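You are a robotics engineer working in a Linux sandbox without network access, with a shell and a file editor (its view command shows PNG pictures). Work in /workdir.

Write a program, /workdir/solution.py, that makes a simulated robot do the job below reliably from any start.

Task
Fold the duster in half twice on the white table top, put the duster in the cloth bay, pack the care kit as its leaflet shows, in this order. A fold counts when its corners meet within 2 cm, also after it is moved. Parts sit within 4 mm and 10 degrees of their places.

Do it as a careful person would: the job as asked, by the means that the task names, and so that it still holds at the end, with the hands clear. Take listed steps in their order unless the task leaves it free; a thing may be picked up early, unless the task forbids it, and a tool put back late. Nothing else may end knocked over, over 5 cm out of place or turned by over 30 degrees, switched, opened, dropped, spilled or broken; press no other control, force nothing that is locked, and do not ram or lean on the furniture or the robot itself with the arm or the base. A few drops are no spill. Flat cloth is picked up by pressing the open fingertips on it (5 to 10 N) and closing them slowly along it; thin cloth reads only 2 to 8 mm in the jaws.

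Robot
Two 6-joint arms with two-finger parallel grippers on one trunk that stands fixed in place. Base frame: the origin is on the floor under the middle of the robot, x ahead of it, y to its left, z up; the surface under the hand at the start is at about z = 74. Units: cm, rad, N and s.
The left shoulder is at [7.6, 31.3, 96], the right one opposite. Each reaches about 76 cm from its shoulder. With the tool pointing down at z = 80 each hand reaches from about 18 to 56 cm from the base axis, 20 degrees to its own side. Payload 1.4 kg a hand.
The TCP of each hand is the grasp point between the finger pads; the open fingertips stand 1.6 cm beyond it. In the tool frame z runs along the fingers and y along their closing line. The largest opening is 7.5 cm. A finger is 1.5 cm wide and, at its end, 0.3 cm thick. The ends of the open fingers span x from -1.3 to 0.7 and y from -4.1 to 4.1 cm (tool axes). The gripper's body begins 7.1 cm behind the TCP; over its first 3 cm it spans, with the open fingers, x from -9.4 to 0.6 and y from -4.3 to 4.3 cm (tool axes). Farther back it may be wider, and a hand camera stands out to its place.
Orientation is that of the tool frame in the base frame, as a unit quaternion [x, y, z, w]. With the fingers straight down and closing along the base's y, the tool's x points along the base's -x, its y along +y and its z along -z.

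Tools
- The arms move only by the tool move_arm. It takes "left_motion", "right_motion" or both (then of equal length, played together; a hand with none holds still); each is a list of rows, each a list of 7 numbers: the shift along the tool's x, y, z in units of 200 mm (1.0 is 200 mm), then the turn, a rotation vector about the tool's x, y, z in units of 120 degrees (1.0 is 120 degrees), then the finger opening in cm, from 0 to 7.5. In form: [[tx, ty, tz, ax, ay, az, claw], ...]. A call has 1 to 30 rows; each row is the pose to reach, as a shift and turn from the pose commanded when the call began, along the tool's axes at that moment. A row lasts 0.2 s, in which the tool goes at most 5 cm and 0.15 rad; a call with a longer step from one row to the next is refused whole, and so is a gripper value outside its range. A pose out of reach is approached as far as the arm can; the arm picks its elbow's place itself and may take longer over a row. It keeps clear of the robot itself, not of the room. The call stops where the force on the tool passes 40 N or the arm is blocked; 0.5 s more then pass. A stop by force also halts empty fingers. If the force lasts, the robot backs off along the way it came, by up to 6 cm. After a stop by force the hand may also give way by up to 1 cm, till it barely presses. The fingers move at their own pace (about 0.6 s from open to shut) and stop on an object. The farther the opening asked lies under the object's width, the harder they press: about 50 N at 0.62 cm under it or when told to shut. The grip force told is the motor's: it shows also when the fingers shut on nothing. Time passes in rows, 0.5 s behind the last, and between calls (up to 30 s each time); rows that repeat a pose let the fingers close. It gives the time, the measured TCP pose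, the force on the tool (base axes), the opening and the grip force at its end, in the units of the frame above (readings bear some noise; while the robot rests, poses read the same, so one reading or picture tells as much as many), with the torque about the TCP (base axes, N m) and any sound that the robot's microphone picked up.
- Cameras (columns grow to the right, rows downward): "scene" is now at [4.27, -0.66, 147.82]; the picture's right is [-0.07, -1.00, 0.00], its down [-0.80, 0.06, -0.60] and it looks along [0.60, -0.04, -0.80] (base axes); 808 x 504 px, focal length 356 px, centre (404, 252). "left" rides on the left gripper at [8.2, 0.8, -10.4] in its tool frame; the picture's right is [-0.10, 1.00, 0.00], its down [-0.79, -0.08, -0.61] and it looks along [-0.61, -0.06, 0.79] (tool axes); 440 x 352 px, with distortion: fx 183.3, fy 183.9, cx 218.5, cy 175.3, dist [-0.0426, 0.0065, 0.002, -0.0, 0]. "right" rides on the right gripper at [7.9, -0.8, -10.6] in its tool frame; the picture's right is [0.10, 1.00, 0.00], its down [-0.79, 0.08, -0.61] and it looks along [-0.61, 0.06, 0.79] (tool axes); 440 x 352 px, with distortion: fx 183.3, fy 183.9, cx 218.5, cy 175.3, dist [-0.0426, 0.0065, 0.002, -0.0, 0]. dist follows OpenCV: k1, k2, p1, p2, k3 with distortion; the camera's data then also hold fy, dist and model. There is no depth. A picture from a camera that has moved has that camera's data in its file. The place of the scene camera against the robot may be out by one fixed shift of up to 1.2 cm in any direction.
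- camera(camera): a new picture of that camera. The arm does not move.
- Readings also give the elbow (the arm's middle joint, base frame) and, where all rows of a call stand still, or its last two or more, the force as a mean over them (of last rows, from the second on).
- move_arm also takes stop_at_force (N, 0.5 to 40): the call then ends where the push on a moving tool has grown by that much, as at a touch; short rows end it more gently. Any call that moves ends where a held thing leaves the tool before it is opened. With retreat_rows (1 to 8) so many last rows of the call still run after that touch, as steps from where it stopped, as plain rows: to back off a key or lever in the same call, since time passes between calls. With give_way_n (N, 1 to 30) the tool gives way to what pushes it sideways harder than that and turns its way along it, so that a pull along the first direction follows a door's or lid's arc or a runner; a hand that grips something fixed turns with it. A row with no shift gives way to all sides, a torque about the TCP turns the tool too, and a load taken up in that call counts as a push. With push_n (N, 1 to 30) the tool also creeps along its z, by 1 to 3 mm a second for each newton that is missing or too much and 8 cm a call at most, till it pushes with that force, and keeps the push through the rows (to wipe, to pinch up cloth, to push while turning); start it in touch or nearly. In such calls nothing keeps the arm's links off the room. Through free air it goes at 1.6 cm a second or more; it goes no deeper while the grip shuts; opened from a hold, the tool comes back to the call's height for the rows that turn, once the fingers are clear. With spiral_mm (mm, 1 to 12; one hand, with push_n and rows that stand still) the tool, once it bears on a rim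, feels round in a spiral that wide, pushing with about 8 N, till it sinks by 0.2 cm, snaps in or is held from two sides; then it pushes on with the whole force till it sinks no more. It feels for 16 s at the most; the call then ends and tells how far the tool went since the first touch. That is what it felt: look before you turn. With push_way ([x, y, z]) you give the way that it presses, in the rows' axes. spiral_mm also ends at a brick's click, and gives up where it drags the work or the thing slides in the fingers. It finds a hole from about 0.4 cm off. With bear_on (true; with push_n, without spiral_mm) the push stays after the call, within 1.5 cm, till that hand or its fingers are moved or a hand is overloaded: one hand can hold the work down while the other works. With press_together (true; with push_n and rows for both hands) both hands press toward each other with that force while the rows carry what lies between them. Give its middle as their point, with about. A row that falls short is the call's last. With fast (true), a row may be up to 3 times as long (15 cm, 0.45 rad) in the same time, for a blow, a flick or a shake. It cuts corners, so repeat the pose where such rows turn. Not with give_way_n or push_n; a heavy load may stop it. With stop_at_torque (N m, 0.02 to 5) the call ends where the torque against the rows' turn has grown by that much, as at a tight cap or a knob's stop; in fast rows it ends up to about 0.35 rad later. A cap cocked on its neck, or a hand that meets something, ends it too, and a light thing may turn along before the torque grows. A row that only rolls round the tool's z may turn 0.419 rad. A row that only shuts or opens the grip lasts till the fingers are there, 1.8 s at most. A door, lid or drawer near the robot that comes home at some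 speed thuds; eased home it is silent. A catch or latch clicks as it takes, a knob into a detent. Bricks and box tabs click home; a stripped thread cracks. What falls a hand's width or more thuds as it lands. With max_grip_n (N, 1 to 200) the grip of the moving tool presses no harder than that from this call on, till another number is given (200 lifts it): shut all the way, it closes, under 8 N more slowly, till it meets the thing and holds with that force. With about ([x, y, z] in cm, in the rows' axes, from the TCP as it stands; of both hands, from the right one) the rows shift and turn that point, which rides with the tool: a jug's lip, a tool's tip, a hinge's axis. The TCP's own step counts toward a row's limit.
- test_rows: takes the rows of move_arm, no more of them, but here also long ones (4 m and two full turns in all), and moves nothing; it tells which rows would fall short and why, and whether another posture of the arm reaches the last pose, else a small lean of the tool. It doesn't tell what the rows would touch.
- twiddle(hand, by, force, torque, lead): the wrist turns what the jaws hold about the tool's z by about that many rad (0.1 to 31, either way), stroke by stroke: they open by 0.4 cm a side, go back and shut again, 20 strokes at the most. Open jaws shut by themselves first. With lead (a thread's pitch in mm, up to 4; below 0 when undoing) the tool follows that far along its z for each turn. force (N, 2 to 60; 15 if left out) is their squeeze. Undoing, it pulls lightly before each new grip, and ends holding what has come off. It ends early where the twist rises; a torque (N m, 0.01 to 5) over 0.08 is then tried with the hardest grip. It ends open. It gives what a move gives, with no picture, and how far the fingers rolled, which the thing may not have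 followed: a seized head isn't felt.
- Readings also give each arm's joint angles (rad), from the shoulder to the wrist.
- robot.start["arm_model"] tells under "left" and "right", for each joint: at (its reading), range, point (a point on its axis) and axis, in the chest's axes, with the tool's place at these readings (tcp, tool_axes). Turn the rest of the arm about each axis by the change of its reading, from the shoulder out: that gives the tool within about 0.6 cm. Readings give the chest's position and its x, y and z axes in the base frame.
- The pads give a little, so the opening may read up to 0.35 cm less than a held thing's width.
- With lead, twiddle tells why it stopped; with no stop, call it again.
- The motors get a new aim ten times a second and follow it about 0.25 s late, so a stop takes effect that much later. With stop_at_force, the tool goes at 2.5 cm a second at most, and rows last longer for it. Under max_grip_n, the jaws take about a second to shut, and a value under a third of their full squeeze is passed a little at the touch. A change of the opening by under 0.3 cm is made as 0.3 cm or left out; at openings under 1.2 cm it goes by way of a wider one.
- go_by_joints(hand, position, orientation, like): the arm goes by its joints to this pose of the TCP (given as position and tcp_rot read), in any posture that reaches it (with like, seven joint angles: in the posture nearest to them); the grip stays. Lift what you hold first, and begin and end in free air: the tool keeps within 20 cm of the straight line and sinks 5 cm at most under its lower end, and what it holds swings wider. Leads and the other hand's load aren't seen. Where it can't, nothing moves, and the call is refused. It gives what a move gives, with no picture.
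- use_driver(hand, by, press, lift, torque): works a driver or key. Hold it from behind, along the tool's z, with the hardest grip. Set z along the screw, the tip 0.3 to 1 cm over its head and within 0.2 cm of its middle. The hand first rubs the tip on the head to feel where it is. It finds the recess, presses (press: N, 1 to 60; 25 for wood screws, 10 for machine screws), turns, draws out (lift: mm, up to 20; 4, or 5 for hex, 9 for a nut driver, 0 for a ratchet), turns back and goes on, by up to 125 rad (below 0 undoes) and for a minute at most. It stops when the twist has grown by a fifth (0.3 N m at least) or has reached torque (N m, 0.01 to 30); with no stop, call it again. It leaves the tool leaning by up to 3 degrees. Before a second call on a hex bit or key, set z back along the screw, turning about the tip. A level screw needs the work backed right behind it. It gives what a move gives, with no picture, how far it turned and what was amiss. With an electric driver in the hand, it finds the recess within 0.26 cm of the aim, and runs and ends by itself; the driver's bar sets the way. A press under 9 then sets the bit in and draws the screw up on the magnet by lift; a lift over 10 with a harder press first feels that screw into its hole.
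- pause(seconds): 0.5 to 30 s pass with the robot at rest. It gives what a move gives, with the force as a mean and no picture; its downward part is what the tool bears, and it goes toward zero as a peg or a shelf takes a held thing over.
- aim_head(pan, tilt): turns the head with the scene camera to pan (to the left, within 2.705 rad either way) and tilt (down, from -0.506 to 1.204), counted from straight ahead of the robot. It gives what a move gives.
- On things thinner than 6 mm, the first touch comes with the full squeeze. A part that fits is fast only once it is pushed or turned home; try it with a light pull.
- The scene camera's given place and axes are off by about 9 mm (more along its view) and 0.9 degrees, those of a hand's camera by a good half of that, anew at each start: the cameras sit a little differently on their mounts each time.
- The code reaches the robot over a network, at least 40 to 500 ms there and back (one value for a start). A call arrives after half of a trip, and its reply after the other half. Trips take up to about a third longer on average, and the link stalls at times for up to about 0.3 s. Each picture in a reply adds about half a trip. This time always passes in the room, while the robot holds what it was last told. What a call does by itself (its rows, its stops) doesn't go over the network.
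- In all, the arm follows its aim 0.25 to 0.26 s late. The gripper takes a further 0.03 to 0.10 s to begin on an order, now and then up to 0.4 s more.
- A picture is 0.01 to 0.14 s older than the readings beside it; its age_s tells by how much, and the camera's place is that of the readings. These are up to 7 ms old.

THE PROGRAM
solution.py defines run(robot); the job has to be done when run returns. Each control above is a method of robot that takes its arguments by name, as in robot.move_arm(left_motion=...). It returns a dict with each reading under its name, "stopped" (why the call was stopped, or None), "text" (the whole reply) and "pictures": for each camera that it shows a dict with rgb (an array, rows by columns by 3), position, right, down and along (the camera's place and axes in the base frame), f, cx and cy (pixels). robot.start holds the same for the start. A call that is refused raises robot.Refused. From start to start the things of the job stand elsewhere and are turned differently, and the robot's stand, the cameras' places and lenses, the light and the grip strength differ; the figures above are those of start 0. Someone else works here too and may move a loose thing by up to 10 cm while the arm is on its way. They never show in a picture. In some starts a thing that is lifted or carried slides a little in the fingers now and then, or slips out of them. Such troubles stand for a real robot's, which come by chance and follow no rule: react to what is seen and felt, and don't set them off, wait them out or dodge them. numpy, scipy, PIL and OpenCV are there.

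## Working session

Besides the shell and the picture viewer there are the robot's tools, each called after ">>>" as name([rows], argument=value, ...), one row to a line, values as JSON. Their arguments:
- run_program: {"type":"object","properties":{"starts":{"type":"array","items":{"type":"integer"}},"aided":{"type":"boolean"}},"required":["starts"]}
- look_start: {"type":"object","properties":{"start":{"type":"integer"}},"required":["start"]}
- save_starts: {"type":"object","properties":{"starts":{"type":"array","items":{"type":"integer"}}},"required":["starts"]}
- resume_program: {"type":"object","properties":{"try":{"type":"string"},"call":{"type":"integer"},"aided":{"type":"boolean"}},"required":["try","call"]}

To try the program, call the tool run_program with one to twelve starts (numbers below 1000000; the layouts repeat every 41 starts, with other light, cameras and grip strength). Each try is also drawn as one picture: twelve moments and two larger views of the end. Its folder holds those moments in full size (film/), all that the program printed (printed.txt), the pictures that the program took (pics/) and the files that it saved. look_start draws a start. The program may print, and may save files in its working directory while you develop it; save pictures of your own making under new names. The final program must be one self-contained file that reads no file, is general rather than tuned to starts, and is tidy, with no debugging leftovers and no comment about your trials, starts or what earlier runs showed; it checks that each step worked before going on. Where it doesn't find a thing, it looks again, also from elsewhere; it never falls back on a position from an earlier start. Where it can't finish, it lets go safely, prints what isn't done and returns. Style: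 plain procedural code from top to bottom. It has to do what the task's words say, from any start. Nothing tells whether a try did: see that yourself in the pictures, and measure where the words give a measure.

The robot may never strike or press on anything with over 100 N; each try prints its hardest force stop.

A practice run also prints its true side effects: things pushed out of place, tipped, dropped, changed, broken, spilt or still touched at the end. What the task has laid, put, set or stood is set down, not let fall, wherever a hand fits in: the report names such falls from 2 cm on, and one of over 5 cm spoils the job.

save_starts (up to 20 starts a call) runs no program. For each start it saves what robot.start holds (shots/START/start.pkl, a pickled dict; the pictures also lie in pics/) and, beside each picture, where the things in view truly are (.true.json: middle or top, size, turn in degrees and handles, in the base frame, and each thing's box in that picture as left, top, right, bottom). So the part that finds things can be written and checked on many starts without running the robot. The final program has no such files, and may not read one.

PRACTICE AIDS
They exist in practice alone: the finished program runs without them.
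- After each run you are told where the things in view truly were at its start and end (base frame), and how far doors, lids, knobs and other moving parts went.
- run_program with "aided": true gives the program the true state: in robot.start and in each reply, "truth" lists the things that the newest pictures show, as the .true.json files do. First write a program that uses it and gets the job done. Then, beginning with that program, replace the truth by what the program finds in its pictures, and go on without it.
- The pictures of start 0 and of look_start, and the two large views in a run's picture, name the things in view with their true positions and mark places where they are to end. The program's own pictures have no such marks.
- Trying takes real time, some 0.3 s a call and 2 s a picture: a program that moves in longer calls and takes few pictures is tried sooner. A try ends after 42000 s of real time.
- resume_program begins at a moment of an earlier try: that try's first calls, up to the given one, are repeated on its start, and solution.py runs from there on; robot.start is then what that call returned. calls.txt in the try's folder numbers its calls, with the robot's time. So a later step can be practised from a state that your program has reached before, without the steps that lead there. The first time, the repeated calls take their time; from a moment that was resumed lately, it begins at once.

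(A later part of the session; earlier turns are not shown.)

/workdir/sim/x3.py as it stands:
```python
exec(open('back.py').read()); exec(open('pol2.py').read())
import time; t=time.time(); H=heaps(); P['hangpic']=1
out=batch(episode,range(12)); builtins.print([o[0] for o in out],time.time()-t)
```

```bash
cd /workdir/runs && grep -l UNFOLD */log.txt | while read f; do grep -A60 UNFOLD $f | awk '/pinch/{print} /top .* loop/{print; exit}' | sed -e 's/down.*gap/gap/' -e 's/loop.*area/area/' | cut -c1-120 | sed "s|^|${f%/*} |"; done; cat ../dev/t30.py; cd ../dev; python3 t30.py '16[45]*,185*' | cut -c1-170 | head -120
```

```text
080_start18  420.3    pinch left [44.6  10.96] gap 0.23 (2, array([-0.8,  1.8]))
080_start18  420.3    pinch right [ 44.83 -13.77] gap 0.21 (1, array([-1.1, -2. ]))
080_start18  447.5 top 33 area 312 [3.9, 27.9, 8.4, 18.6, 26.3, 19.9]
080_start25  895.4    pinch left [40.15  8.75] gap 0.22 (0, array([ 2.8, -1.6]))
080_start25  895.4    pinch right [ 38.81 -16.19] gap 0.22 (2, array([ 3.3, -1.9]))
080_start25  920.8 top 59 area 583 [22.3, 21.4, 27.4, 21.3, 30.2, 35.0]
080_start8  564.0    pinch left [38.79  7.59] gap 0.4 (3, array([-1.2,  2.3]))
080_start8  564.0    pinch right [ 36.43 -16.98] gap 0.24 (2, array([-1.2, -0.1]))
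080_start8  603.0 top 50 area 286 [27.7, 4.4, 27.2, 3.2, 27.8, 27.6]
082_start13  651.6 top 63 area 267 [10.0, 27.2, 10.5, 28.5, 37.2, 18.6]
125_start1  656.4    pinch left [39.9   9.84] gap 0.35 39.1 (3, array([4.6, 2.6]))
125_start1  656.4    pinch right [39.57 -9.33] gap 0.25 46.9 (1, array([ 3.6, -5.1]))
125_start1  677.3 top 48 area 332 [0.7, 28.0, 4.7, 27.0, 28.4, 26.7]
125_start14  426.1    pinch left [40.19 11.59] gap 0.18 24.8 (2, array([1.3, 5.2]))
125_start14  426.1    pinch right [41.54 -7.52] gap 0.22 36.3 (1, array([-0. , -4.3]))
125_start14  456.8 top 32 area 726 [24.0, 25.7, 27.5, 28.2, 39.6, 34.6]
125_start19  596.1    pinch left [39.03 11.43] gap 0.21 35.1 (3, array([3.2, 4.5]))
125_start19  596.1    pinch right [39.13 -7.85] gap 0.19 31.9 (1, array([ 2.5, -3. ]))
125_start19  615.8 top 44 area 702 [27.8, 22.2, 25.7, 28.8, 38.0, 35.6]
125_start3  568.4    pinch left [39.22 11.84] gap 0.18 33.6 (3, array([2.5, 2.1]))
125_start3  568.4    pinch right [39.52 -9.56] gap 0.3 51.8 (1, array([ 4. , -2.7]))
125_start3  588.2 top 43 area 329 [23.3, 1.5, 27.4, 17.0, 24.3, 25.9]
163_start11  648.6    pinch left [38.71 11.99] open 5.2 gap 0.24 (3, [-0.1, 0.8, 0.8])
163_start11  648.6    pinch right [ 39.48 -12.3 ] open 5.2 gap 0.27 (0, [0.2, -1.0, 0.7])
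163_start11  682.5 top 59 area 335 [4.9, 27.4, 3.5, 26.3, 26.5, 27.7]
163_start2  847.5    pinch left [41.23 10.52] open 5.2 gap 0.27 (0, [0.7, 2.1, -1.8])
163_start2  847.5    pinch right [ 39.69 -14.47] open 5.2 gap 0.34 (1, [-0.6, -0.6, -1.5])
163_start5  584.1    pinch left [41.91 11.11] open 5.2 gap 0.27 (3, [0.1, 1.2, 0.8])
163_start5  584.1    pinch right [ 41.61 -13.31] open 5.2 gap 0.35 (0, [0.9, -2.0, 1.0])
163_start5  608.5 top 56 area 291 [1.4, 28.6, 2.9, 27.4, 29.0, 27.0]
163_start9  745.4    pinch left [42.58 11.68] open 5.2 gap 0.23 (3, [1.2, 0.4, -0.4])
163_start9  745.4    pinch right [ 41.75 -12.36] open 5.2 gap 0.2 (1, [0.1, 1.2, 0.2])
163_start9  769.1 top 69 area 282 [24.9, 12.5, 12.2, 2.5, 14.5, 22.6]
164_start17  694.8    pinch left [39.36 17.27] open 4.6 gap 0.19 (0, [1.6, 1.9, 0.7])
164_start17  694.8    pinch right [39.08 -7.08] open 4.6 gap 0.22 (1, [-1.0, -1.4, -1.0])
164_start17  731.5 top 57 area 837 [28.7, 28.6, 29.3, 28.2, 40.8, 40.2]
164_start2  570.2    pinch left [39.98 11.63] open 4.6 gap 0.22 (3, [3.1, -0.4, -0.3])
164_start2  570.2    pinch right [ 39.97 -12.91] open 4.6 gap 0.25 (1, [1.5, -0.1, -1.5])
164_start2  606.2 top 60 area 451 [5.8, 26.7, 18.1, 20.9, 30.5, 20.8]
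164_start21  642.3    pinch left [38.13 14.16] open 4.6 gap 0.22 (2, [1.0, 2.3, -0.1])
164_start21  642.3    pinch right [ 39.53 -10.21] open 4.6 gap 0.34 (1, [2.3, -0.5, -2.1])
164_start21  683.9 top 49 area 317 [4.9, 26.1, 15.7, 15.3, 28.8, 14.8]
165_start3  503.6    pinch left [38.23 11.34] open 4.6 gap 0.22 (0, [-0.3, 2.1, 0.3])
165_start3  503.6    pinch right [ 40.57 -13.17] open 4.6 gap 0.22 (3, [0.1, -1.1, 0.9])
165_start3  524.6 top 54 area 748 [23.7, 27.5, 28.2, 28.8, 39.4, 37.0]
165_start7  520.7    pinch left [39.78 12.5 ] open 4.6 gap 0.0 (3, [5.4, 0.7, -1.2])
165_start7  520.7    pinch right [ 39.35 -12.41] open 4.6 gap 0.17 (0, [1.6, -2.7, -0.1])
165_start7  540.0    pinch left [41.12 11.92] open 5.4 gap 0.2 (3, [1.1, 1.7, -1.6])
165_start7  575.6 top 57 area 774 [27.8, 29.6, 25.5, 27.5, 39.8, 38.2]
184_start19  982.2    pinch left [37.73 14.49] open 4.6 gap 0.19 (2, [2.2, 1.4, -1.9])
184_start19  982.2    pinch right [ 37.76 -10.03] open 4.6 gap 0.19 (1, [3.0, -0.5, -2.5])
184_start19 1015.2 top 106 area 664 [23.4, 25.3, 15.1, 29.0, 32.7, 33.2]
import glob,re,sys,numpy as np,cv2,ast
rows=[]
for d in sorted(sum([glob.glob('/workdir/runs/'+g) for g in sys.argv[1].split(',')],[])):
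    L=open(d+'/log.txt').read().split('\n')
    for i,l in enumerate(L):
        m=re.search(r'top (\d+) turn (\(.*\)) area (\d+)',l)
        if not m: continue
        near=L[i+1].split()[-2]; way=L[i+1].split()[-1]; C=np.array(ast.literal_eval(m.group(2))[0]); g={}; sp={}
        for j in range(i+1,len(L)):
            p=re.search(r'pinch (\w+) \[(.*?)\].* gap (\S+)',L[j])
            if p: g[p.group(1)]=float(p.group(3)); sp[p.group(1)]=np.array(p.group(2).split(),float)
            q=re.search(r'top (\d+) loop .* area (\d+)',L[j])
            if q: break
        nxt=re.search(r'top \d+ (\w+)',L[j+1]); nxt=nxt.group(1) if nxt else '-'
        if near not in sp or not q: continue
        far='left' if near=='right' else 'right'
        D=np.sort(np.linalg.norm(C[:,:2]-sp[near],axis=1))
        rows.append((nxt,d.split('/')[-1].replace('_start','/'),int(m.group(1)),round(int(m.group(3))/8.29),near[0]+way,g[near],g.get(far),D[:2].round(1).tolist(),round(int(q.group(2))/8.29),d,int(q.group(1))))
rows.sort(key=lambda r:r[7][1]); ims=[]
for r in rows:
    print(*r[:9])
    if len(sys.argv)>2 and eval(sys.argv[2]):
        im=np.hstack([cv2.imread(glob.glob(f'{r[9]}/s{n:03d}_T*')[0]) for n in (r[2],r[10])]); im=cv2.resize(im,None,fx=.64,fy=.64,interpolation=cv2.INTER_AREA)
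        cv2.putText(im,'%s:%d %s %s %s %s'%(r[1],r[2],r[4],r[5],r[6],r[0]),(2,178),0,.45,(0,0,255),1); ims.append(np.pad(im,((0,3),(0,6),(0,0))))
if ims:
    ims+=[ims[0]*0]*(-len(ims)%5); cv2.imwrite('/tmp/m.png',np.vstack([np.hstack(ims[i:i+5]) for i in range(0,len(ims),5)]))
trail 185/20 13 38 l-1 0.3 0.18 [2.0, 2.0] 35
ends 185/9 64 44 l1 0.29 0.2 [0.4, 2.0] 42
turn 165/19 64 44 r-1 0.23 0.19 [2.2, 2.5] 72
- 164/6 30 37 l1 0.25 0.2 [1.4, 2.7] 39
turn 164/29 15 46 l1 0.22 0.23 [1.3, 2.9] 57
ends 185/11 19 38 r-1 0.21 0.75 [2.2, 3.2] 38
ends 165/7 98 36 r-1 0.2 0.0 [0.4, 3.3] 40
ends 185/20 32 40 l1 0.25 0.48 [0.9, 3.3] 47
ends 185/20 19 41 l1 0.3 0.28 [2.8, 3.5] 36
ends 185/13 23 46 l1 0.21 0.24 [3.2, 3.6] 53
turn 165/30 91 38 r-1 0.22 0.22 [2.3, 3.7] 62
ends 165/12 30 49 l1 0.25 0.18 [1.4, 3.9] 46
ends 185/18 15 47 l1 0.2 0.18 [3.6, 3.9] 46
ends 164/21 20 51 l1 0.18 0.26 [2.4, 4.0] 59
ends 165/25 21 37 l1 0.23 0.29 [3.8, 4.1] 45
- 165/5 78 50 l1 0.2 0.24 [3.4, 4.1] 56
edge 185/16 18 46 l1 0.19 0.22 [2.4, 4.2] 70
ends 165/25 26 35 r-1 0.3 0.17 [3.0, 4.3] 42
- 185/13 91 35 r-1 0.24 0.21 [2.8, 4.4] 46
edge 165/15 19 44 l1 0.18 0.22 [1.7, 4.5] 77
edge 165/27 15 47 r-1 0.22 0.25 [3.5, 4.5] 70
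ends 165/12 25 46 l1 0.22 0.18 [2.0, 4.6] 43
ends 164/6 14 40 l1 0.2 0.41 [4.2, 4.7] 44
edge 185/3 74 46 l1 0.26 0.3 [2.7, 4.7] 45
turn 185/16 76 47 l1 0.29 0.29 [4.4, 4.8] 45
ends 185/17 72 35 r-1 0.83 0.14 [5.4, 5.5] 61
edge 185/11 47 54 r-1 0.18 0.18 [2.5, 5.6] 79
turn 165/15 87 36 r-1 0.2 0.27 [3.1, 6.2] 43
edge 165/5 60 47 l1 0.2 0.2 [4.2, 7.3] 82
trail 164/7 16 35 r-1 0.23 0.33 [0.9, 7.4] 27
edge 185/14 30 33 l1 0.22 0.3 [3.8, 7.8] 63
edge 165/1 14 44 l1 0.17 0.2 [4.4, 7.9] 62
ends 165/9 28 34 r-1 0.2 0.25 [5.2, 8.0] 35
edge 185/1 47 64 r-1 0.17 0.2 [2.6, 8.1] 75
ends 185/13 18 36 l1 0.17 0.42 [4.0, 8.5] 35
turn 165/22 16 46 l1 0.22 0.26 [4.2, 8.7] 70
turn 164/1 14 49 r-1 0.2 0.3 [4.1, 8.8] 49
- 165/15 93 46 l1 0.2 0.27 [4.0, 8.9] 53
edge 164/17 23 53 l1 0.2 0.19 [3.7, 9.2] 88
edge 185/17 20 51 l1 0.19 0.17 [4.6, 9.2] 80
trail 165/12 47 48 r-1 0.25 0.18 [3.3, 10.0] 30
ends 165/9 49 53 r-1 0.2 0.23 [4.0, 10.1] 79
edge 165/9 60 54 l1 0.2 0.22 [4.0, 10.5] 75
edge 185/3 16 52 l1 0.18 0.26 [4.7, 10.8] 66
edge 185/7 91 46 l1 0.17 0.3 [3.4, 11.0] 67
turn 165/5 57 36 l-1 0.22 0.27 [4.9, 11.2] 47
turn 165/3 16 47 r-1 0.22 0.18 [4.2, 12.1] 73
trail 185/14 16 36 r-1 0.18 0.33 [4.5, 12.1] 31
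ends 164/6 19 47 l-1 0.25 0.16 [2.0, 12.2] 39
edge 165/22 41 60 r-1 0.19 0.22 [2.7, 12.2] 74
ends 164/17 18 43 l1 0.17 0.19 [3.6, 12.4] 86
turn 185/1 19 55 r-1 0.2 0.2 [4.1, 12.6] 47
turn 165/19 16 50 r-1 0.21 0.25 [2.5, 12.8] 50
edge 185/7 19 41 r-1 0.2 0.2 [3.7, 13.2] 56
edge 164/2 18 60 l1 0.2 0.18 [3.7, 13.6] 73
- 164/5 31 52 l-1 0.34 0.21 [8.1, 13.6] 51
edge 185/3 86 47 l1 0.18 0.22 [4.4, 13.8] 63
edge 165/19 21 50 l1 0.25 0.25 [2.4, 14.3] 64
turn 165/9 57 57 r1 0.22 1.15 [2.8, 14.4] 54
ends 185/14 22 36 l-1 0.18 0.18 [2.2, 14.4] 45
turn 185/16 82 42 l1 0.16 0.22 [3.2, 14.6] 77
edge 185/5 16 50 l1 0.2 0.2 [4.0, 14.8] 85
turn 165/15 90 43 r1 0.28 0.27 [4.8, 14.9] 46
edge 165/25 31 74 l1 0.2 0.2 [3.5, 15.1] 78
turn 185/7 88 38 r1 0.17 0.23 [3.0, 15.1] 46
edge 185/1 25 52 r-1 0.2 0.28 [4.3, 15.2] 58
edge 185/18 33 58 l-1 0.22 0.3 [3.7, 15.4] 66
turn 185/7 85 49 r-1 0.2 0.43 [2.8, 15.4] 38
edge 164/0 16 51 r-1 0.2 0.27 [3.6, 16.6] 79
edge 165/9 36 64 l1 0.31 0.29 [2.3, 16.6] 72
edge 185/9 74 61 r-1 0.18 0.2 [0.8, 16.6] 76
edge 185/18 20 62 r-1 0.2 0.23 [2.3, 16.7] 72
turn 164/10 18 57 r-1 0.2 0.2 [3.7, 16.8] 76
turn 165/22 38 77 l1 0.19 0.22 [2.0, 16.8] 60
turn 164/1 20 36 r-1 0.23 0.25 [4.0, 16.9] 58
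edge 185/16 85 77 l1 0.19 0.19 [2.3, 16.9] 60
turn 165/9 54 66 r-1 0.2 0.18 [3.0, 17.0] 57
turn 185/18 30 55 l1 0.23 0.31 [2.8, 17.0] 58
turn 165/12 44 67 r-1 0.2 0.16 [2.8, 17.2] 48
turn 165/22 35 68 l1 0.16 0.26 [2.2, 17.4] 77
edge 165/19 82 66 r-1 0.21 0.19 [4.0, 17.5] 62
edge 164/29 18 57 l-1 0.19 0.2 [3.7, 17.9] 71
ends 164/3 16 48 l1 0.22 0.26 [4.0, 18.0] 51
turn 164/5 28 54 r1 0.22 0.36 [2.5, 18.1] 52
turn 185/1 22 47 r1 0.33 0.35 [3.2, 18.3] 52
edge 165/22 19 70 l1 0.19 0.19 [0.5, 18.4] 62
ends 185/11 24 54 l-1 0.3 0.24 [2.0, 18.7] 48
turn 165/9 33 68 r1 0.25 0.2 [1.2, 18.9] 64
turn 185/17 77 55 r-1 0.19 0.17 [5.0, 19.2] 61
- 165/30 94 62 r-1 0.22 0.22 [2.6, 19.3] 43
turn 165/19 67 72 r-1 0.15 0.19 [2.8, 19.8] 73
ends 165/19 70 73 r1 0.17 0.23 [2.8, 19.8] 65
edge 165/27 43 88 r-1 0.18 0.2 [2.8, 20.0] 84
edge 164/1 23 58 r1 0.2 0.25 [3.9, 20.1] 66
ends 185/1 35 71 r-1 0.23 0.2 [5.3, 20.6] 66
ends 165/19 75 86 l-1 0.0 0.25 [3.0, 20.9] 75
edge 165/5 31 87 l1 0.2 0.17 [1.9, 21.0] 68
edge 185/17 31 76 l1 0.2 0.15 [1.8, 21.0] 62
turn 164/1 17 49 r1 0.17 0.25 [4.0, 21.2] 36
edge 164/10 21 76 r-1 0.16 0.2 [3.0, 22.2] 66
edge 185/13 38 77 r1 0.17 0.17 [1.9, 22.2] 62
turn 185/16 79 45 l-1 0.22 0.19 [3.6, 22.2] 42
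ends 165/22 30 82 r1 0.22 0.19 [0.4, 22.3] 81
turn 165/9 46 84 l-1 0.14 0.27 [4.5, 22.4] 53
- 185/17 80 61 r-1 0.2 0.2 [0.2, 22.5] 60
ends 165/22 55 87 r-1 0.19 0.19 [2.6, 23.1] 60
edge 165/3 19 73 r-1 0.18 0.22 [1.4, 24.0] 61
edge 185/13 28 65 l-1 0.88 0.32 [2.7, 24.1] 66
ends 165/5 52 88 r-1 0.18 0.15 [1.9, 24.9] 40
edge 165/3 57 90 r-1 0.22 0.18 [2.5, 25.5] 64
edge 165/27 53 99 r-1 0.17 0.19 [2.8, 26.8] 73
```

```bash
cd /workdir/dev; grep -n "MARK turned" ../runs/185_start{3,9,13}/log.txt; awk '$2>458 && $2<462' ../runs/185_start3/calls.txt;  awk '$2>518 && $2<521' ../runs/185_start9/calls.txt; awk '/ START /{p=1} p&&/START|pinch|TENT|SHOW|RELEASED/{print} /RELEASED|LOST/{p=0}' ../runs/185_start18/log.txt | sed -e 's/in tool.*F / F /' | cut -c1-215; cat x3.py; cat sel.py
```

```text
../runs/185_start3/log.txt:144: 460.4 MARK turned47
../runs/185_start9/log.txt:151: 519.9 MARK turned45
../runs/185_start13/log.txt:270: 817.7 MARK turned69
333 458.9 s move_arm
334 459.1 s camera
335 460.4 s pause
334 518.2 s move_arm
335 518.5 s camera
336 519.9 s pause
 855.4 START (-0.3 0.7 1.1) (-28.3 0.9 0.0) (-28.2 -0.6 0.0) max 28.3
 872.5    pinch right [36.86 -4.67] open 3.8 down [-0.46 -0.04  0.17] got [-0.01  1.5   0.2 ] gap 0.23 (3, [0.2, 11.2, -2.0])
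 876.3 TENT [ 2.16 -0.68] [[-2.0, -0.3], [-1.7, -1.6]]
 886.9 SHOW ready top/bot [[0.2, 1.0, 0.5], [0.5, 2.3, 0.1]] L [3.  4.5 2.7] K [5.6 9.3 9. ]  F 1.6 5.95 0.23 far [[28.8, 1.3, 0.1], [28.5, 0.7, 1.2]]
 889.1 SHOW in top/bot [[0.7, 0.5, 1.6], [0.5, 2.4, 0.1]] L [6.3 4.5 2.9] K [5.6 9.3 9. ]  F -0.3 5.95 0.23 far [[28.8, 1.3, 0.1], [28.5, 0.7, 1.2]]
 893.5 SHOW shut top/bot [[1.0, 1.4, 3.0], [0.2, 2.6, 0.1]] L [4.4 4.8 1.8] K [5.6 9.3 9. ]  F 1.2 0.17 0.23 far [[28.6, 1.4, 0.1], [27.8, 0.6, 1.3]]
 898.4 SHOW lay top/bot [[-8.8, 1.6, 18.3], [-14.0, 6.4, 4.3]] L [-7.4  4.9 14.7] K [-7.7 12.7 14. ]  F -0.8 0.17 0.23 far [[10.6, 0.6, 0.1], [9.1, -0.5, 1.2]]
 902.7 SHOW lay top/bot [[2.2, 0.8, 10.5], [-7.1, 11.2, -1.5]] L [2.1 4.1 6.8] K [ 2.  12.1  7.1]  F 0.5 0.17 0.23 far [[10.6, 0.6, 0.1], [9.1, -0.6, 1.2]]
 905.3 SHOW lay top/bot [[5.6, 0.8, 7.1], [-5.4, 11.7, 1.2]] L [6.1 3.4 3.3] K [ 6.6 11.5  4.3]  F 0.2 0.17 0.23 far [[10.5, 0.2, 0.1], [9.0, -0.8, 1.2]]
 907.6 SHOW down top/bot [[7.3, 0.9, 5.6], [-1.0, 13.3, 2.5]] L [8.3 3.2 1.6] K [ 9.7 11.   2.5]  F 3.5 0.17 0.23 far [[11.0, -0.1, 0.2], [9.4, -1.2, 1.1]]
 910.2 RELEASED (-1.7 1.6 0.8) (0.1 1.8 1.2) (-14.5 -11.9 1.2) max 20.0

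def run(robot):
    resume(robot, '165_start1', 'turned45'); resync('left', 'right')
    turn_strip(see_cloth('a')); withdraw()
    try:
        second_fold(see_cloth('b'))
        withdraw(); o = see_cloth('packet'); is_square(o); note_duster(o); mark('packet'); stow(o)
        withdraw(); o = see_cloth('bay'); print(is_in_bay(o), is_square(o), layers_meet({"right": open_corner(o)}, 2.0))
    except LostHold:
        lost()
"""sel.py regex size run_dir...: montage of the debug pictures whose names match; one row per run."""
import sys,glob,cv2,numpy as np,os,re
rx,H=re.compile(sys.argv[1]),int(sys.argv[2]); rows=[]
for a in sys.argv[3:]:
    d,*r=a.split(':'); lo,hi=map(int,r) if r else (0,999)
    for dd in sorted(glob.glob('/workdir/runs/'+d)):
        cur=[]
        for f in sorted(glob.glob(dd+'/s[0-9]*.png')):
            b=os.path.basename(f)
            if not (lo<=int(b[1:4])<=hi and rx.search(b)): continue
            im=cv2.imread(f)
            if im.shape[:2]==(352,440) and not os.environ.get('FULL'): im=im[70:330,80:360]
            im=cv2.resize(im,(im.shape[1]*H//im.shape[0],H),interpolation=cv2.INTER_AREA)
            cv2.putText(im,('' if cur else dd.split('start')[-1]+': ')+b[1:-4].lstrip('0'),(2,12),0,0.42,(0,0,255),1)
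            if cur and sum(c.shape[1] for c in cur)+im.shape[1]>int(os.environ.get('W',2000)): rows.append(np.hstack(cur)); cur=[]
            cur.append(im)
        if cur: rows.append(np.hstack(cur))
W=max(r.shape[1] for r in rows)
cv2.imwrite('/tmp/m.png',np.vstack([np.pad(r,((0,0),(0,W-r.shape[1]),(0,0))) for r in rows]))
```

```bash
cd /workdir/dev; wc -l a_core.py b_cal.py c_see.py d_parts.py e_cloth.py f_run.py l2.py x3.py; cat mk.sh; cat x3.py; cat l2.py
```

```text
   406 a_core.py
   155 b_cal.py
   304 c_see.py
   708 d_parts.py
  1008 e_cloth.py
   112 f_run.py
    25 l2.py
    10 x3.py
  2728 total
#!/bin/bash
cd /workdir/dev; cat a_core.py b_cal.py c_see.py d_parts.py e_cloth.py f_run.py dbg2.py dbg3.py dbg4.py "$@" > ../solution.py; python3 -m pyflakes ../solution.py 2>/dev/null | grep -v redefinition | head; python3 -c "import ast;ast.parse(open('../solution.py').read())"

def run(robot):
    resume(robot, '165_start1', 'turned45'); resync('left', 'right')
    turn_strip(see_cloth('a')); withdraw()
    try:
        second_fold(see_cloth('b'))
        withdraw(); o = see_cloth('packet'); is_square(o); note_duster(o); mark('packet'); stow(o)
        withdraw(); o = see_cloth('bay'); print(is_in_bay(o), is_square(o), layers_meet({"right": open_corner(o)}, 2.0))
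    except LostHold:
        lost()

def lost():
    import traceback, sys
    print('LOST', gap('left'), gap('right'), [f.name for f in traceback.extract_tb(sys.exc_info()[2])][1:])

def each_round(outline):
    pickle.dump((outline, tr(), gauge()), open('o%03d.pkl' % _N[0], 'wb'))
    _, angle, _, _ = rectangle_of(outline)
    if S['last']['time'] > S.setdefault('limit', S['last']['time'] + LIMIT) + 300 * (S['folds'] > 0 and not S['askew']): raise Failed('time')
    if S['folds'] == 1 and abs(angle) <= 0.2: print('TURNED', strip_err(heading(angle + math.pi / 2))); mark('turned%d' % _N[0])
    if S['folds'] == 2: mark('packet%d' % _N[0]); print('PACKET')
    if S['folds'] == 3: mark('bay%d' % _N[0]); q = in_caddy_frame(outline) - [BAY_X, 0]; print('INBAY', is_in_bay(outline), q.min(0), q.max(0))

def checked(hand, view, corners, seen, tip):
    S['far'] = corners
    if S['folds'] == 1: S.pop('layers', None)
    sample_view(view, 'chk%d%s' % (S['folds'], hand), heading(S.get('open corner', 0) - math.pi / 4))
    print('MEASURE', S['folds'], hand, seen and '%.1f %.1f' % (norm(tip - seen['tip']), norm(tip - corners[hand]['tip'])))

def oracle(meet):
    if S['folds'] == 1: print('FOLDED', strip_err(heading(0)), meet)
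    print('VERDICT', S['folds'], meet, dists())
    return meet

LIMIT = 850
```

```bash
cd /workdir/dev; cat a_core.py
```

```text
"""Folds the duster twice, puts it in the cloth bay and packs the care kit."""
import math
import re

import cv2
import numpy as np
from scipy.optimize import linear_sum_assignment
from scipy.spatial import cKDTree
from scipy.spatial.transform import Rotation

# Lengths are in cm and angles in rad. Poses are (position, axes) in the base frame, corrected by the calibration.
TABLE_Z = 74.0
OPEN = 7.5
UP = np.array([0.0, 0.0, 1.0])
SIDE = {"left": 1.0, "right": -1.0}
TIP = np.array([0.0, 0.0, 1.6])
FINGERS_DOWN = np.diag([-1.0, 1.0, -1.0])

# The arms' build: a yaw joint on a column, three pitch joints, a side joint and a roll joint.
# The columns stand on a plate, given by its front left top corner.
BASE = {"left": np.array([6.0, 30.0, 96.0]), "right": np.array([6.0, -30.0, 96.0])}
PLATE = np.array([16.3, 46.0, 86.0])
WRIST_IN_TOOL = np.array([-4.4, 0.0, -16.64])
UPPER, FORE, WRIST_LINK, SHOULDER_OUT, FORE_BEND = 26.4, 25.22, 7.39, 2.0, 0.2404
LOW = np.array([-2.58, -1.53, 0.55, -1.535, -1.535, -2.059])
HIGH = np.array([2.58, 2.05, 3.054, 1.535, 1.535, 2.059])

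S = {}


class Failed(Exception):
    """A step could not be done."""


# ---------------------------------------------------------------- geometry

def rot(v):
    return cv2.Rodrigues(np.array(v, float))[0]


def rotvec(m):
    return Rotation.from_matrix(m).as_rotvec()


def norm(v):
    return float(np.linalg.norm(v))


def unit(v):
    v = np.asarray(v, float)
    return v / (np.linalg.norm(v, axis=-1, keepdims=True) + 1e-12)


def wrap(angle, period=2 * math.pi):
    return (angle + period / 2) % period - period / 2


def at(xy, z):
    return np.array([xy[0], xy[1], z], float)


def heading(angle):
    return np.array([math.cos(angle), math.sin(angle)])


def angle_of(v):
    return math.atan2(v[1], v[0])


def left_of(v):
    return np.array([-v[1], v[0]])


def chain(a, b):
    return a[0] + a[1] @ b[0], a[1] @ b[1]


def inverse(a):
    return -a[1].T @ a[0], a[1].T


def raised(pose, height):
    return pose[0] + UP * height, pose[1]


def turned(pose, angle):
    return pose[0], pose[1] @ rot([0, 0, angle])


def nudged(pose, change):
    return pose[0] + change[:3], rot(change[3:6]) @ pose[1]


def robust_fit(errors, x, spread, scales):
    """Finds the x near zero (within about spread) that makes most of the errors small; scales narrow down."""
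    x, spread = np.array(x, float), np.asarray(spread, float)
    for scale in scales:
        error = errors(x)
        slope = np.stack([(errors(x + 1e-5 * step) - error) / 1e-5 for step in np.eye(len(x))], 1)
        change = np.zeros(len(x))
        for _ in range(6):
            weighted = slope.T / (scale ** 2 + (error + slope @ change) ** 2)
            change = -np.linalg.solve(weighted @ slope + np.diag(spread ** -2), weighted @ error + x / spread ** 2)
        x += change
    return x


# ---------------------------------------------------------------- the arms' kinematics

def tool(yaw=0.0, pitch=0.0, roll=0.0):
    """Fingers down, then leaning towards the heading yaw by pitch; they close across that heading."""
    return rot([0, 0, yaw]) @ rot([0, -pitch, 0]) @ rot([roll, 0, 0]) @ FINGERS_DOWN


def bearing(hand, p):
    return angle_of(np.asarray(p, float)[:2] - BASE[hand][:2])


def wrist_axes(angles):
    return rot([0, angles[0] - math.pi, 0]) @ rot([angles[1], 0, 0]) @ FINGERS_DOWN @ rot([0, 0, angles[2]])


def wrist_angles(hand, p, R):
    local = rot([0, 0, -bearing(hand, p + R @ WRIST_IN_TOOL)]) @ R
    z = local[:, 2]
    link = unit([z[0], 0, z[2]])
    x = np.array([link[2], 0, -link[0]])
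    return np.array([math.atan2(link[0], link[2]) % (2 * math.pi), math.asin(np.clip(z[1], -1, 1)),
                     math.atan2(np.cross(x, local[:, 0]) @ z, x @ local[:, 0])])


def wrist_pose(hand, p, angles):
    local = wrist_axes(angles)
    across = -(local @ WRIST_IN_TOOL)[1] / max(norm((p - BASE[hand])[:2]), 1e-6)
    return rot([0, 0, bearing(hand, p) - math.asin(np.clip(across, -1, 1))]) @ local


def joints_for(hand, p, R):
    w = p + R @ WRIST_IN_TOOL - BASE[hand]
    aim, side, roll = wrist_angles(hand, p, R)
    out = norm(w[:2]) - WRIST_LINK * math.sin(aim) - SHOULDER_OUT
    high = w[2] - WRIST_LINK * math.cos(aim)
    bend = math.acos(np.clip((out ** 2 + high ** 2 - UPPER ** 2 - FORE ** 2) / (2 * UPPER * FORE), -1, 1))
    shoulder = math.atan2(out, high) - math.atan2(FORE * math.sin(bend), UPPER + FORE * math.cos(bend))
    elbow = bend + FORE_BEND
    return np.array([angle_of(w), shoulder, elbow, wrap(aim - shoulder - elbow), side, roll])


def pose_for(hand, q):
    links = ((UPPER, q[1]), (FORE, q[1] + q[2] - FORE_BEND), (WRIST_LINK, q[1] + q[2] + q[3]))
    wrist = [SHOULDER_OUT + sum(size * math.sin(a) for size, a in links), 0,
             sum(size * math.cos(a) for size, a in links)]
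    turn = rot([0, 0, q[0]])
    R = turn @ wrist_axes([q[1] + q[2] + q[3], q[4], q[5]])
    return BASE[hand] + turn @ wrist - R @ WRIST_IN_TOOL, R


def true_pose(hand, read):
    """Where the tool really is when the motors read this pose."""
    fix = S["fix"][hand]
    return chain(chain(fix["base"], pose_for(hand, joints_for(hand, *read) + fix["joints"])), fix["tool"])


def motor_joints(hand, p, R):
    fix = S["fix"][hand]
    return joints_for(hand, *chain(chain(inverse(fix["base"]), (p, R)), inverse(fix["tool"]))) - fix["joints"]


def margin(hand, p, R, joints=slice(6)):
    """How far the nearest joint is from its limit at this pose; below zero it is out of reach."""
    q = motor_joints(hand, p, R)
    return float(np.minimum(q - LOW, HIGH - q)[joints].min())


# ---------------------------------------------------------------- moving

def note(reply):
    S["last"] = reply
    for hand in SIDE:
        S["read"][hand] = (np.array(reply[hand + "_position"], float),
                           Rotation.from_quat(reply[hand + "_tcp_rot"]).as_matrix())
        S["pose"][hand] = true_pose(hand, S["read"][hand])
    return reply


def resync(*hands):
    """Takes the pose that a hand has reached as the one commanded."""
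    for hand in hands:
        S["sent"][hand], S["aim"][hand] = S["read"][hand], S["pose"][hand]


def other_hand(hand):
    return "left" if hand == "right" else "right"


def gap(hand):
    return S["last"][hand + "_finger_gap"]


def row_of(step, opening):
    return [float(v) for v in (*step[0] / 20, *rotvec(step[1]) / math.radians(120), opening)]


def play(frames, **options):
    """Runs rows given as {hand: (position, axes, opening)}; tells whether all of them ran in full."""
    frames = rows_through(frames, 14.0 if options.get("fast") else 4.6)
    for first in range(0, len(frames), 30):
        chunk = frames[first:first + 30]
        motions, sent = {}, {}
        for hand in chunk[0]:
            motions[hand + "_motion"] = []
            for p, R, opening in (frame[hand] for frame in chunk):
                sent[hand] = pose_for(hand, motor_joints(hand, p, R))
                motions[hand + "_motion"].append(row_of(chain(inverse(S["sent"][hand]), sent[hand]), opening))
        reply = note(S["robot"].move_arm(**motions, **options))
        whole = not reply["stopped"] and "hand out of reach" not in reply["text"]
        for hand, (p, R, opening) in chunk[-1].items():
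            S["grip"][hand], S["sent"][hand], S["aim"][hand] = opening, sent[hand], (p, R)
            if not whole or "push_n" in options or norm(p - S["pose"][hand][0]) > 6:
                resync(hand)
        if not whole:
            print("   PLAY", reply["stopped"], [l for l in reply["text"].split("\n") if "out of reach" in l])  # DEV
            return False
    return True


def rows_through(frames, step=4.6):
    """Fills in rows between frames so that no hand passes the limits of a row."""
    last = {hand: S["aim"][hand] for hand in frames[0]}
    rows = []
    for frame in frames:
        turns = {hand: rotvec(last[hand][1].T @ frame[hand][1]) for hand in frame}
        count = max(1, *(math.ceil(max(norm(frame[hand][0] - last[hand][0]) / step, norm(turns[hand]) / 0.135))
                         for hand in frame))
        for share in np.arange(1, count + 1) / count:
            rows.append({hand: (last[hand][0] + (p - last[hand][0]) * share,
                                last[hand][1] @ rot(turns[hand] * share), opening)
                         for hand, (p, _, opening) in frame.items()})
        last = {hand: frame[hand][:2] for hand in frame}
    return rows


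def reachable_pose(hand, p, angles):
    """The pose with these wrist angles, the fingers leaning outwards as much as the reach needs."""
    for lean in np.arange(0, 1.5, 0.015):
        R = wrist_pose(hand, p, angles - [lean, 0, 0])
        if margin(hand, p, R, slice(1, 4)) > 0.04:
            return R
    return wrist_pose(hand, p, angles)


def frames_along(ways, step=4.0):
    """Frames that take each hand through its list of (position, axes); the hands pass their way points together."""
    last = {hand: (S["aim"][hand][0], wrist_angles(hand, *S["aim"][hand])) for hand in ways}
    frames = []
    for goals in zip(*ways.values()):
        goals = {hand: (p, wrist_angles(hand, p, R)) for hand, (p, R) in zip(ways, goals)}
        count = max(1, *(math.ceil(max(norm(p - last[hand][0]) / step, np.abs(a - last[hand][1]).max() / 0.115))
                         for hand, (p, a) in goals.items()))
        for share in np.arange(1, count + 1) / count:
            frame = {}
            for hand, (p, angles) in goals.items():
                p0, angles0 = last[hand]
                between = p0 + (p - p0) * share
                frame[hand] = (between, reachable_pose(hand, between, angles0 + (angles - angles0) * share),
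                               S["grip"][hand])
            frames.append(frame)
        last = goals
    return frames


def travel(ways, step=4.0, **options):
    return play(frames_along(ways, step), **options)


def accepted(ways):
    """Asks the robot whether the hands could take their ways, from the second pose on, without meeting the robot itself."""
    motions = {hand + "_motion": [row_of(chain(inverse(S["sent"][hand]), pose_for(hand, motor_joints(hand, *pose))),
                                         S["grip"][hand]) for pose in way] for hand, way in ways.items()}
    for rows in motions.values():
        for before, row in zip(rows, rows[1:]):
            if math.dist(before[3:6], row[3:6]) > 1.5:
                row[3:6] = (row[3:6] - 3 * unit(row[3:6])).tolist()
    short = " ".join(re.findall(r"fall short: row ([\d, ]+)", S["robot"].test_rows(**motions)["text"]))
    return all(row == "1" for row in re.findall(r"\d+", short))


def has_room(hand, pose, spare=0.7):
    """Whether the hand keeps clear of the robot's own body at this pose, with some room to spare."""
    p, R = pose
    if p[0] > 33 or p[2] > 98 and abs(p[1]) > 50:
        return True
    half_rolled = turned((p + [10, 0, 8], R), -0.6 * wrist_angles(hand, p, R)[2])
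    return accepted({hand: [half_rolled, (p + [6, 0, 6], R), (p + [0, 0, 3], R), (p - [spare, 0, 0], R)]})


def with_room(hand, pose):
    """The same pose, moved as far ahead as it takes to clear the robot's own body."""
    return next(moved for moved in ((pose[0] + [ahead, 0, 0], pose[1]) for ahead in range(0, 32, 2))
                if has_room(hand, moved))


def straight(hand, p, R=None, step=3.0, rest=0, **options):
    """Moves in a straight line without changing the lean for the sake of reach."""
    frame = {hand: (np.asarray(p, float), S["aim"][hand][1] if R is None else R, S["grip"][hand])}
    return play(rows_through([frame], step) + [frame] * rest, **options)


def set_grip(hands, openings, **options):
    return play([{hand: (*S["aim"][hand], opening) for hand in hands} for opening in openings], **options)


def park(*hands):
    """Lifts the hands and takes them to the sides, out of the scene camera's way."""
    ways = {}
    for hand in hands:
        p, R = S["aim"][hand]
        rest = (np.array([22.0, 52.0 * SIDE[hand], 100.0]), tool(0.9 * SIDE[hand], 0.1))
        if norm(p - rest[0]) > 3:
            up = with_room(hand, (at(p, max(p[2], 94.0)), R))
            ways[hand] = [up, (np.array([max(up[0][0], 30.0), up[0][1], up[0][2]]), R) if abs(p[1]) < 44 else up, rest]
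    if ways and not travel(ways):
        for hand, way in ways.items():
            if not travel({hand: [(S["aim"][hand][0] + [6, 0, 3], S["aim"][hand][1]), way[-1]]}):
                regain_posture(hand, way[-1])


def regain_posture(hand, pose):
    """Takes an arm that is stuck, as with its elbow bent the wrong way, to this pose by its joints."""
    q = motor_joints(hand, *pose)
    p, R = pose_for(hand, q)
    try:
        note(S["robot"].go_by_joints(hand=hand, position=p.tolist(), like=np.insert(q, 2, 0.0).tolist(),
                                     orientation=Rotation.from_matrix(R).as_quat().tolist()))
    except S["robot"].Refused as refusal:
        print("The arm cannot be moved by its joints:", refusal)
    resync(hand)


# ---------------------------------------------------------------- cameras

def camera_of(shot):
    axes = np.array([shot["right"], shot["down"], shot["along"]], float).T
    return {"pose": (np.array(shot["position"], float), Rotation.from_matrix(axes).as_matrix()),
            "f": np.array([shot["f"], shot.get("fy", shot["f"])], float),
            "c": np.array([shot["cx"], shot["cy"]], float),
            "dist": np.array(shot.get("dist", np.zeros(5)), float), "rgb": np.asarray(shot["rgb"], np.uint8)}


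def raw_picture(name):
    reply = S["robot"].camera(camera=name)
    S["truth"] = {t["name"]: t for t in reply.get("truth", [])}  # DEV
    return dict(camera_of(reply["pictures"][name]), name=name, gap=gap(name) if name in SIDE else None)


def calibrated(cam):
    """The same picture with the camera's true pose; of a hand's camera also with the tool's pose at that moment."""
    fix = S["fix"][cam["name"]]
    if cam["name"] == "scene":
        return dict(cam, pose=nudged(cam["pose"], fix))
    held_at = true_pose(cam["name"], chain(cam["pose"], inverse(fix["told mount"])))
    return dict(cam, pose=chain(held_at, fix["mount"]), tool=held_at)


def picture(name):
    return calibrated(raw_picture(name))


def distort(xy, k):
    x, y = xy[..., 0], xy[..., 1]
    r2 = np.minimum(x * x + y * y, 3.5)
    radial = 1 + r2 * (k[0] + r2 * (k[1] + r2 * k[4]))
    return np.stack([x * radial + 2 * k[2] * x * y + k[3] * (r2 + 2 * x * x),
                     y * radial + k[2] * (r2 + 2 * y * y) + 2 * k[3] * x * y], -1)


def project(cam, points):
    q = (np.asarray(points, float) - cam["pose"][0]) @ cam["pose"][1]
    return distort(q[..., :2] / np.maximum(q[..., 2:], 0.01), cam["dist"]) * cam["f"] + cam["c"]


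def sights(cam, pixels):
    """The unit rays through these pixels in the camera's own axes."""
    seen = (np.asarray(pixels, float) - cam["c"]) / cam["f"]
    xy = seen.copy()
    for _ in range(8):
        xy += seen - distort(xy, cam["dist"])
    return unit(np.concatenate([xy, np.ones_like(xy[..., :1])], -1))


def on_plane(cam, pixels, z):
    p, R = cam["pose"]
    rays = sights(cam, pixels) @ R.T
    return p + rays * ((z - p[2]) / np.minimum(rays[..., 2], -1e-3))[..., None]


def sample(image, pixels, outside=None):
    """The image's values at these pixels; beyond its border outside, or else the border's."""
    pixels = np.clip(pixels, -1e4, 1e4).astype(np.float32)
    flat = pixels.reshape(-1, 2)
    padded = np.zeros((-(-len(flat) // 256) * 256, 2), np.float32)
    padded[:len(flat)] = flat
    border = cv2.BORDER_REPLICATE if outside is None else cv2.BORDER_CONSTANT
    values = cv2.remap(image, padded.reshape(-1, 256, 2), None, cv2.INTER_LINEAR, borderMode=border,
                       borderValue=[outside or 0] * 4)
    return values.reshape(-1, *image.shape[2:])[:len(flat)].reshape(pixels.shape[:-1] + image.shape[2:])
```

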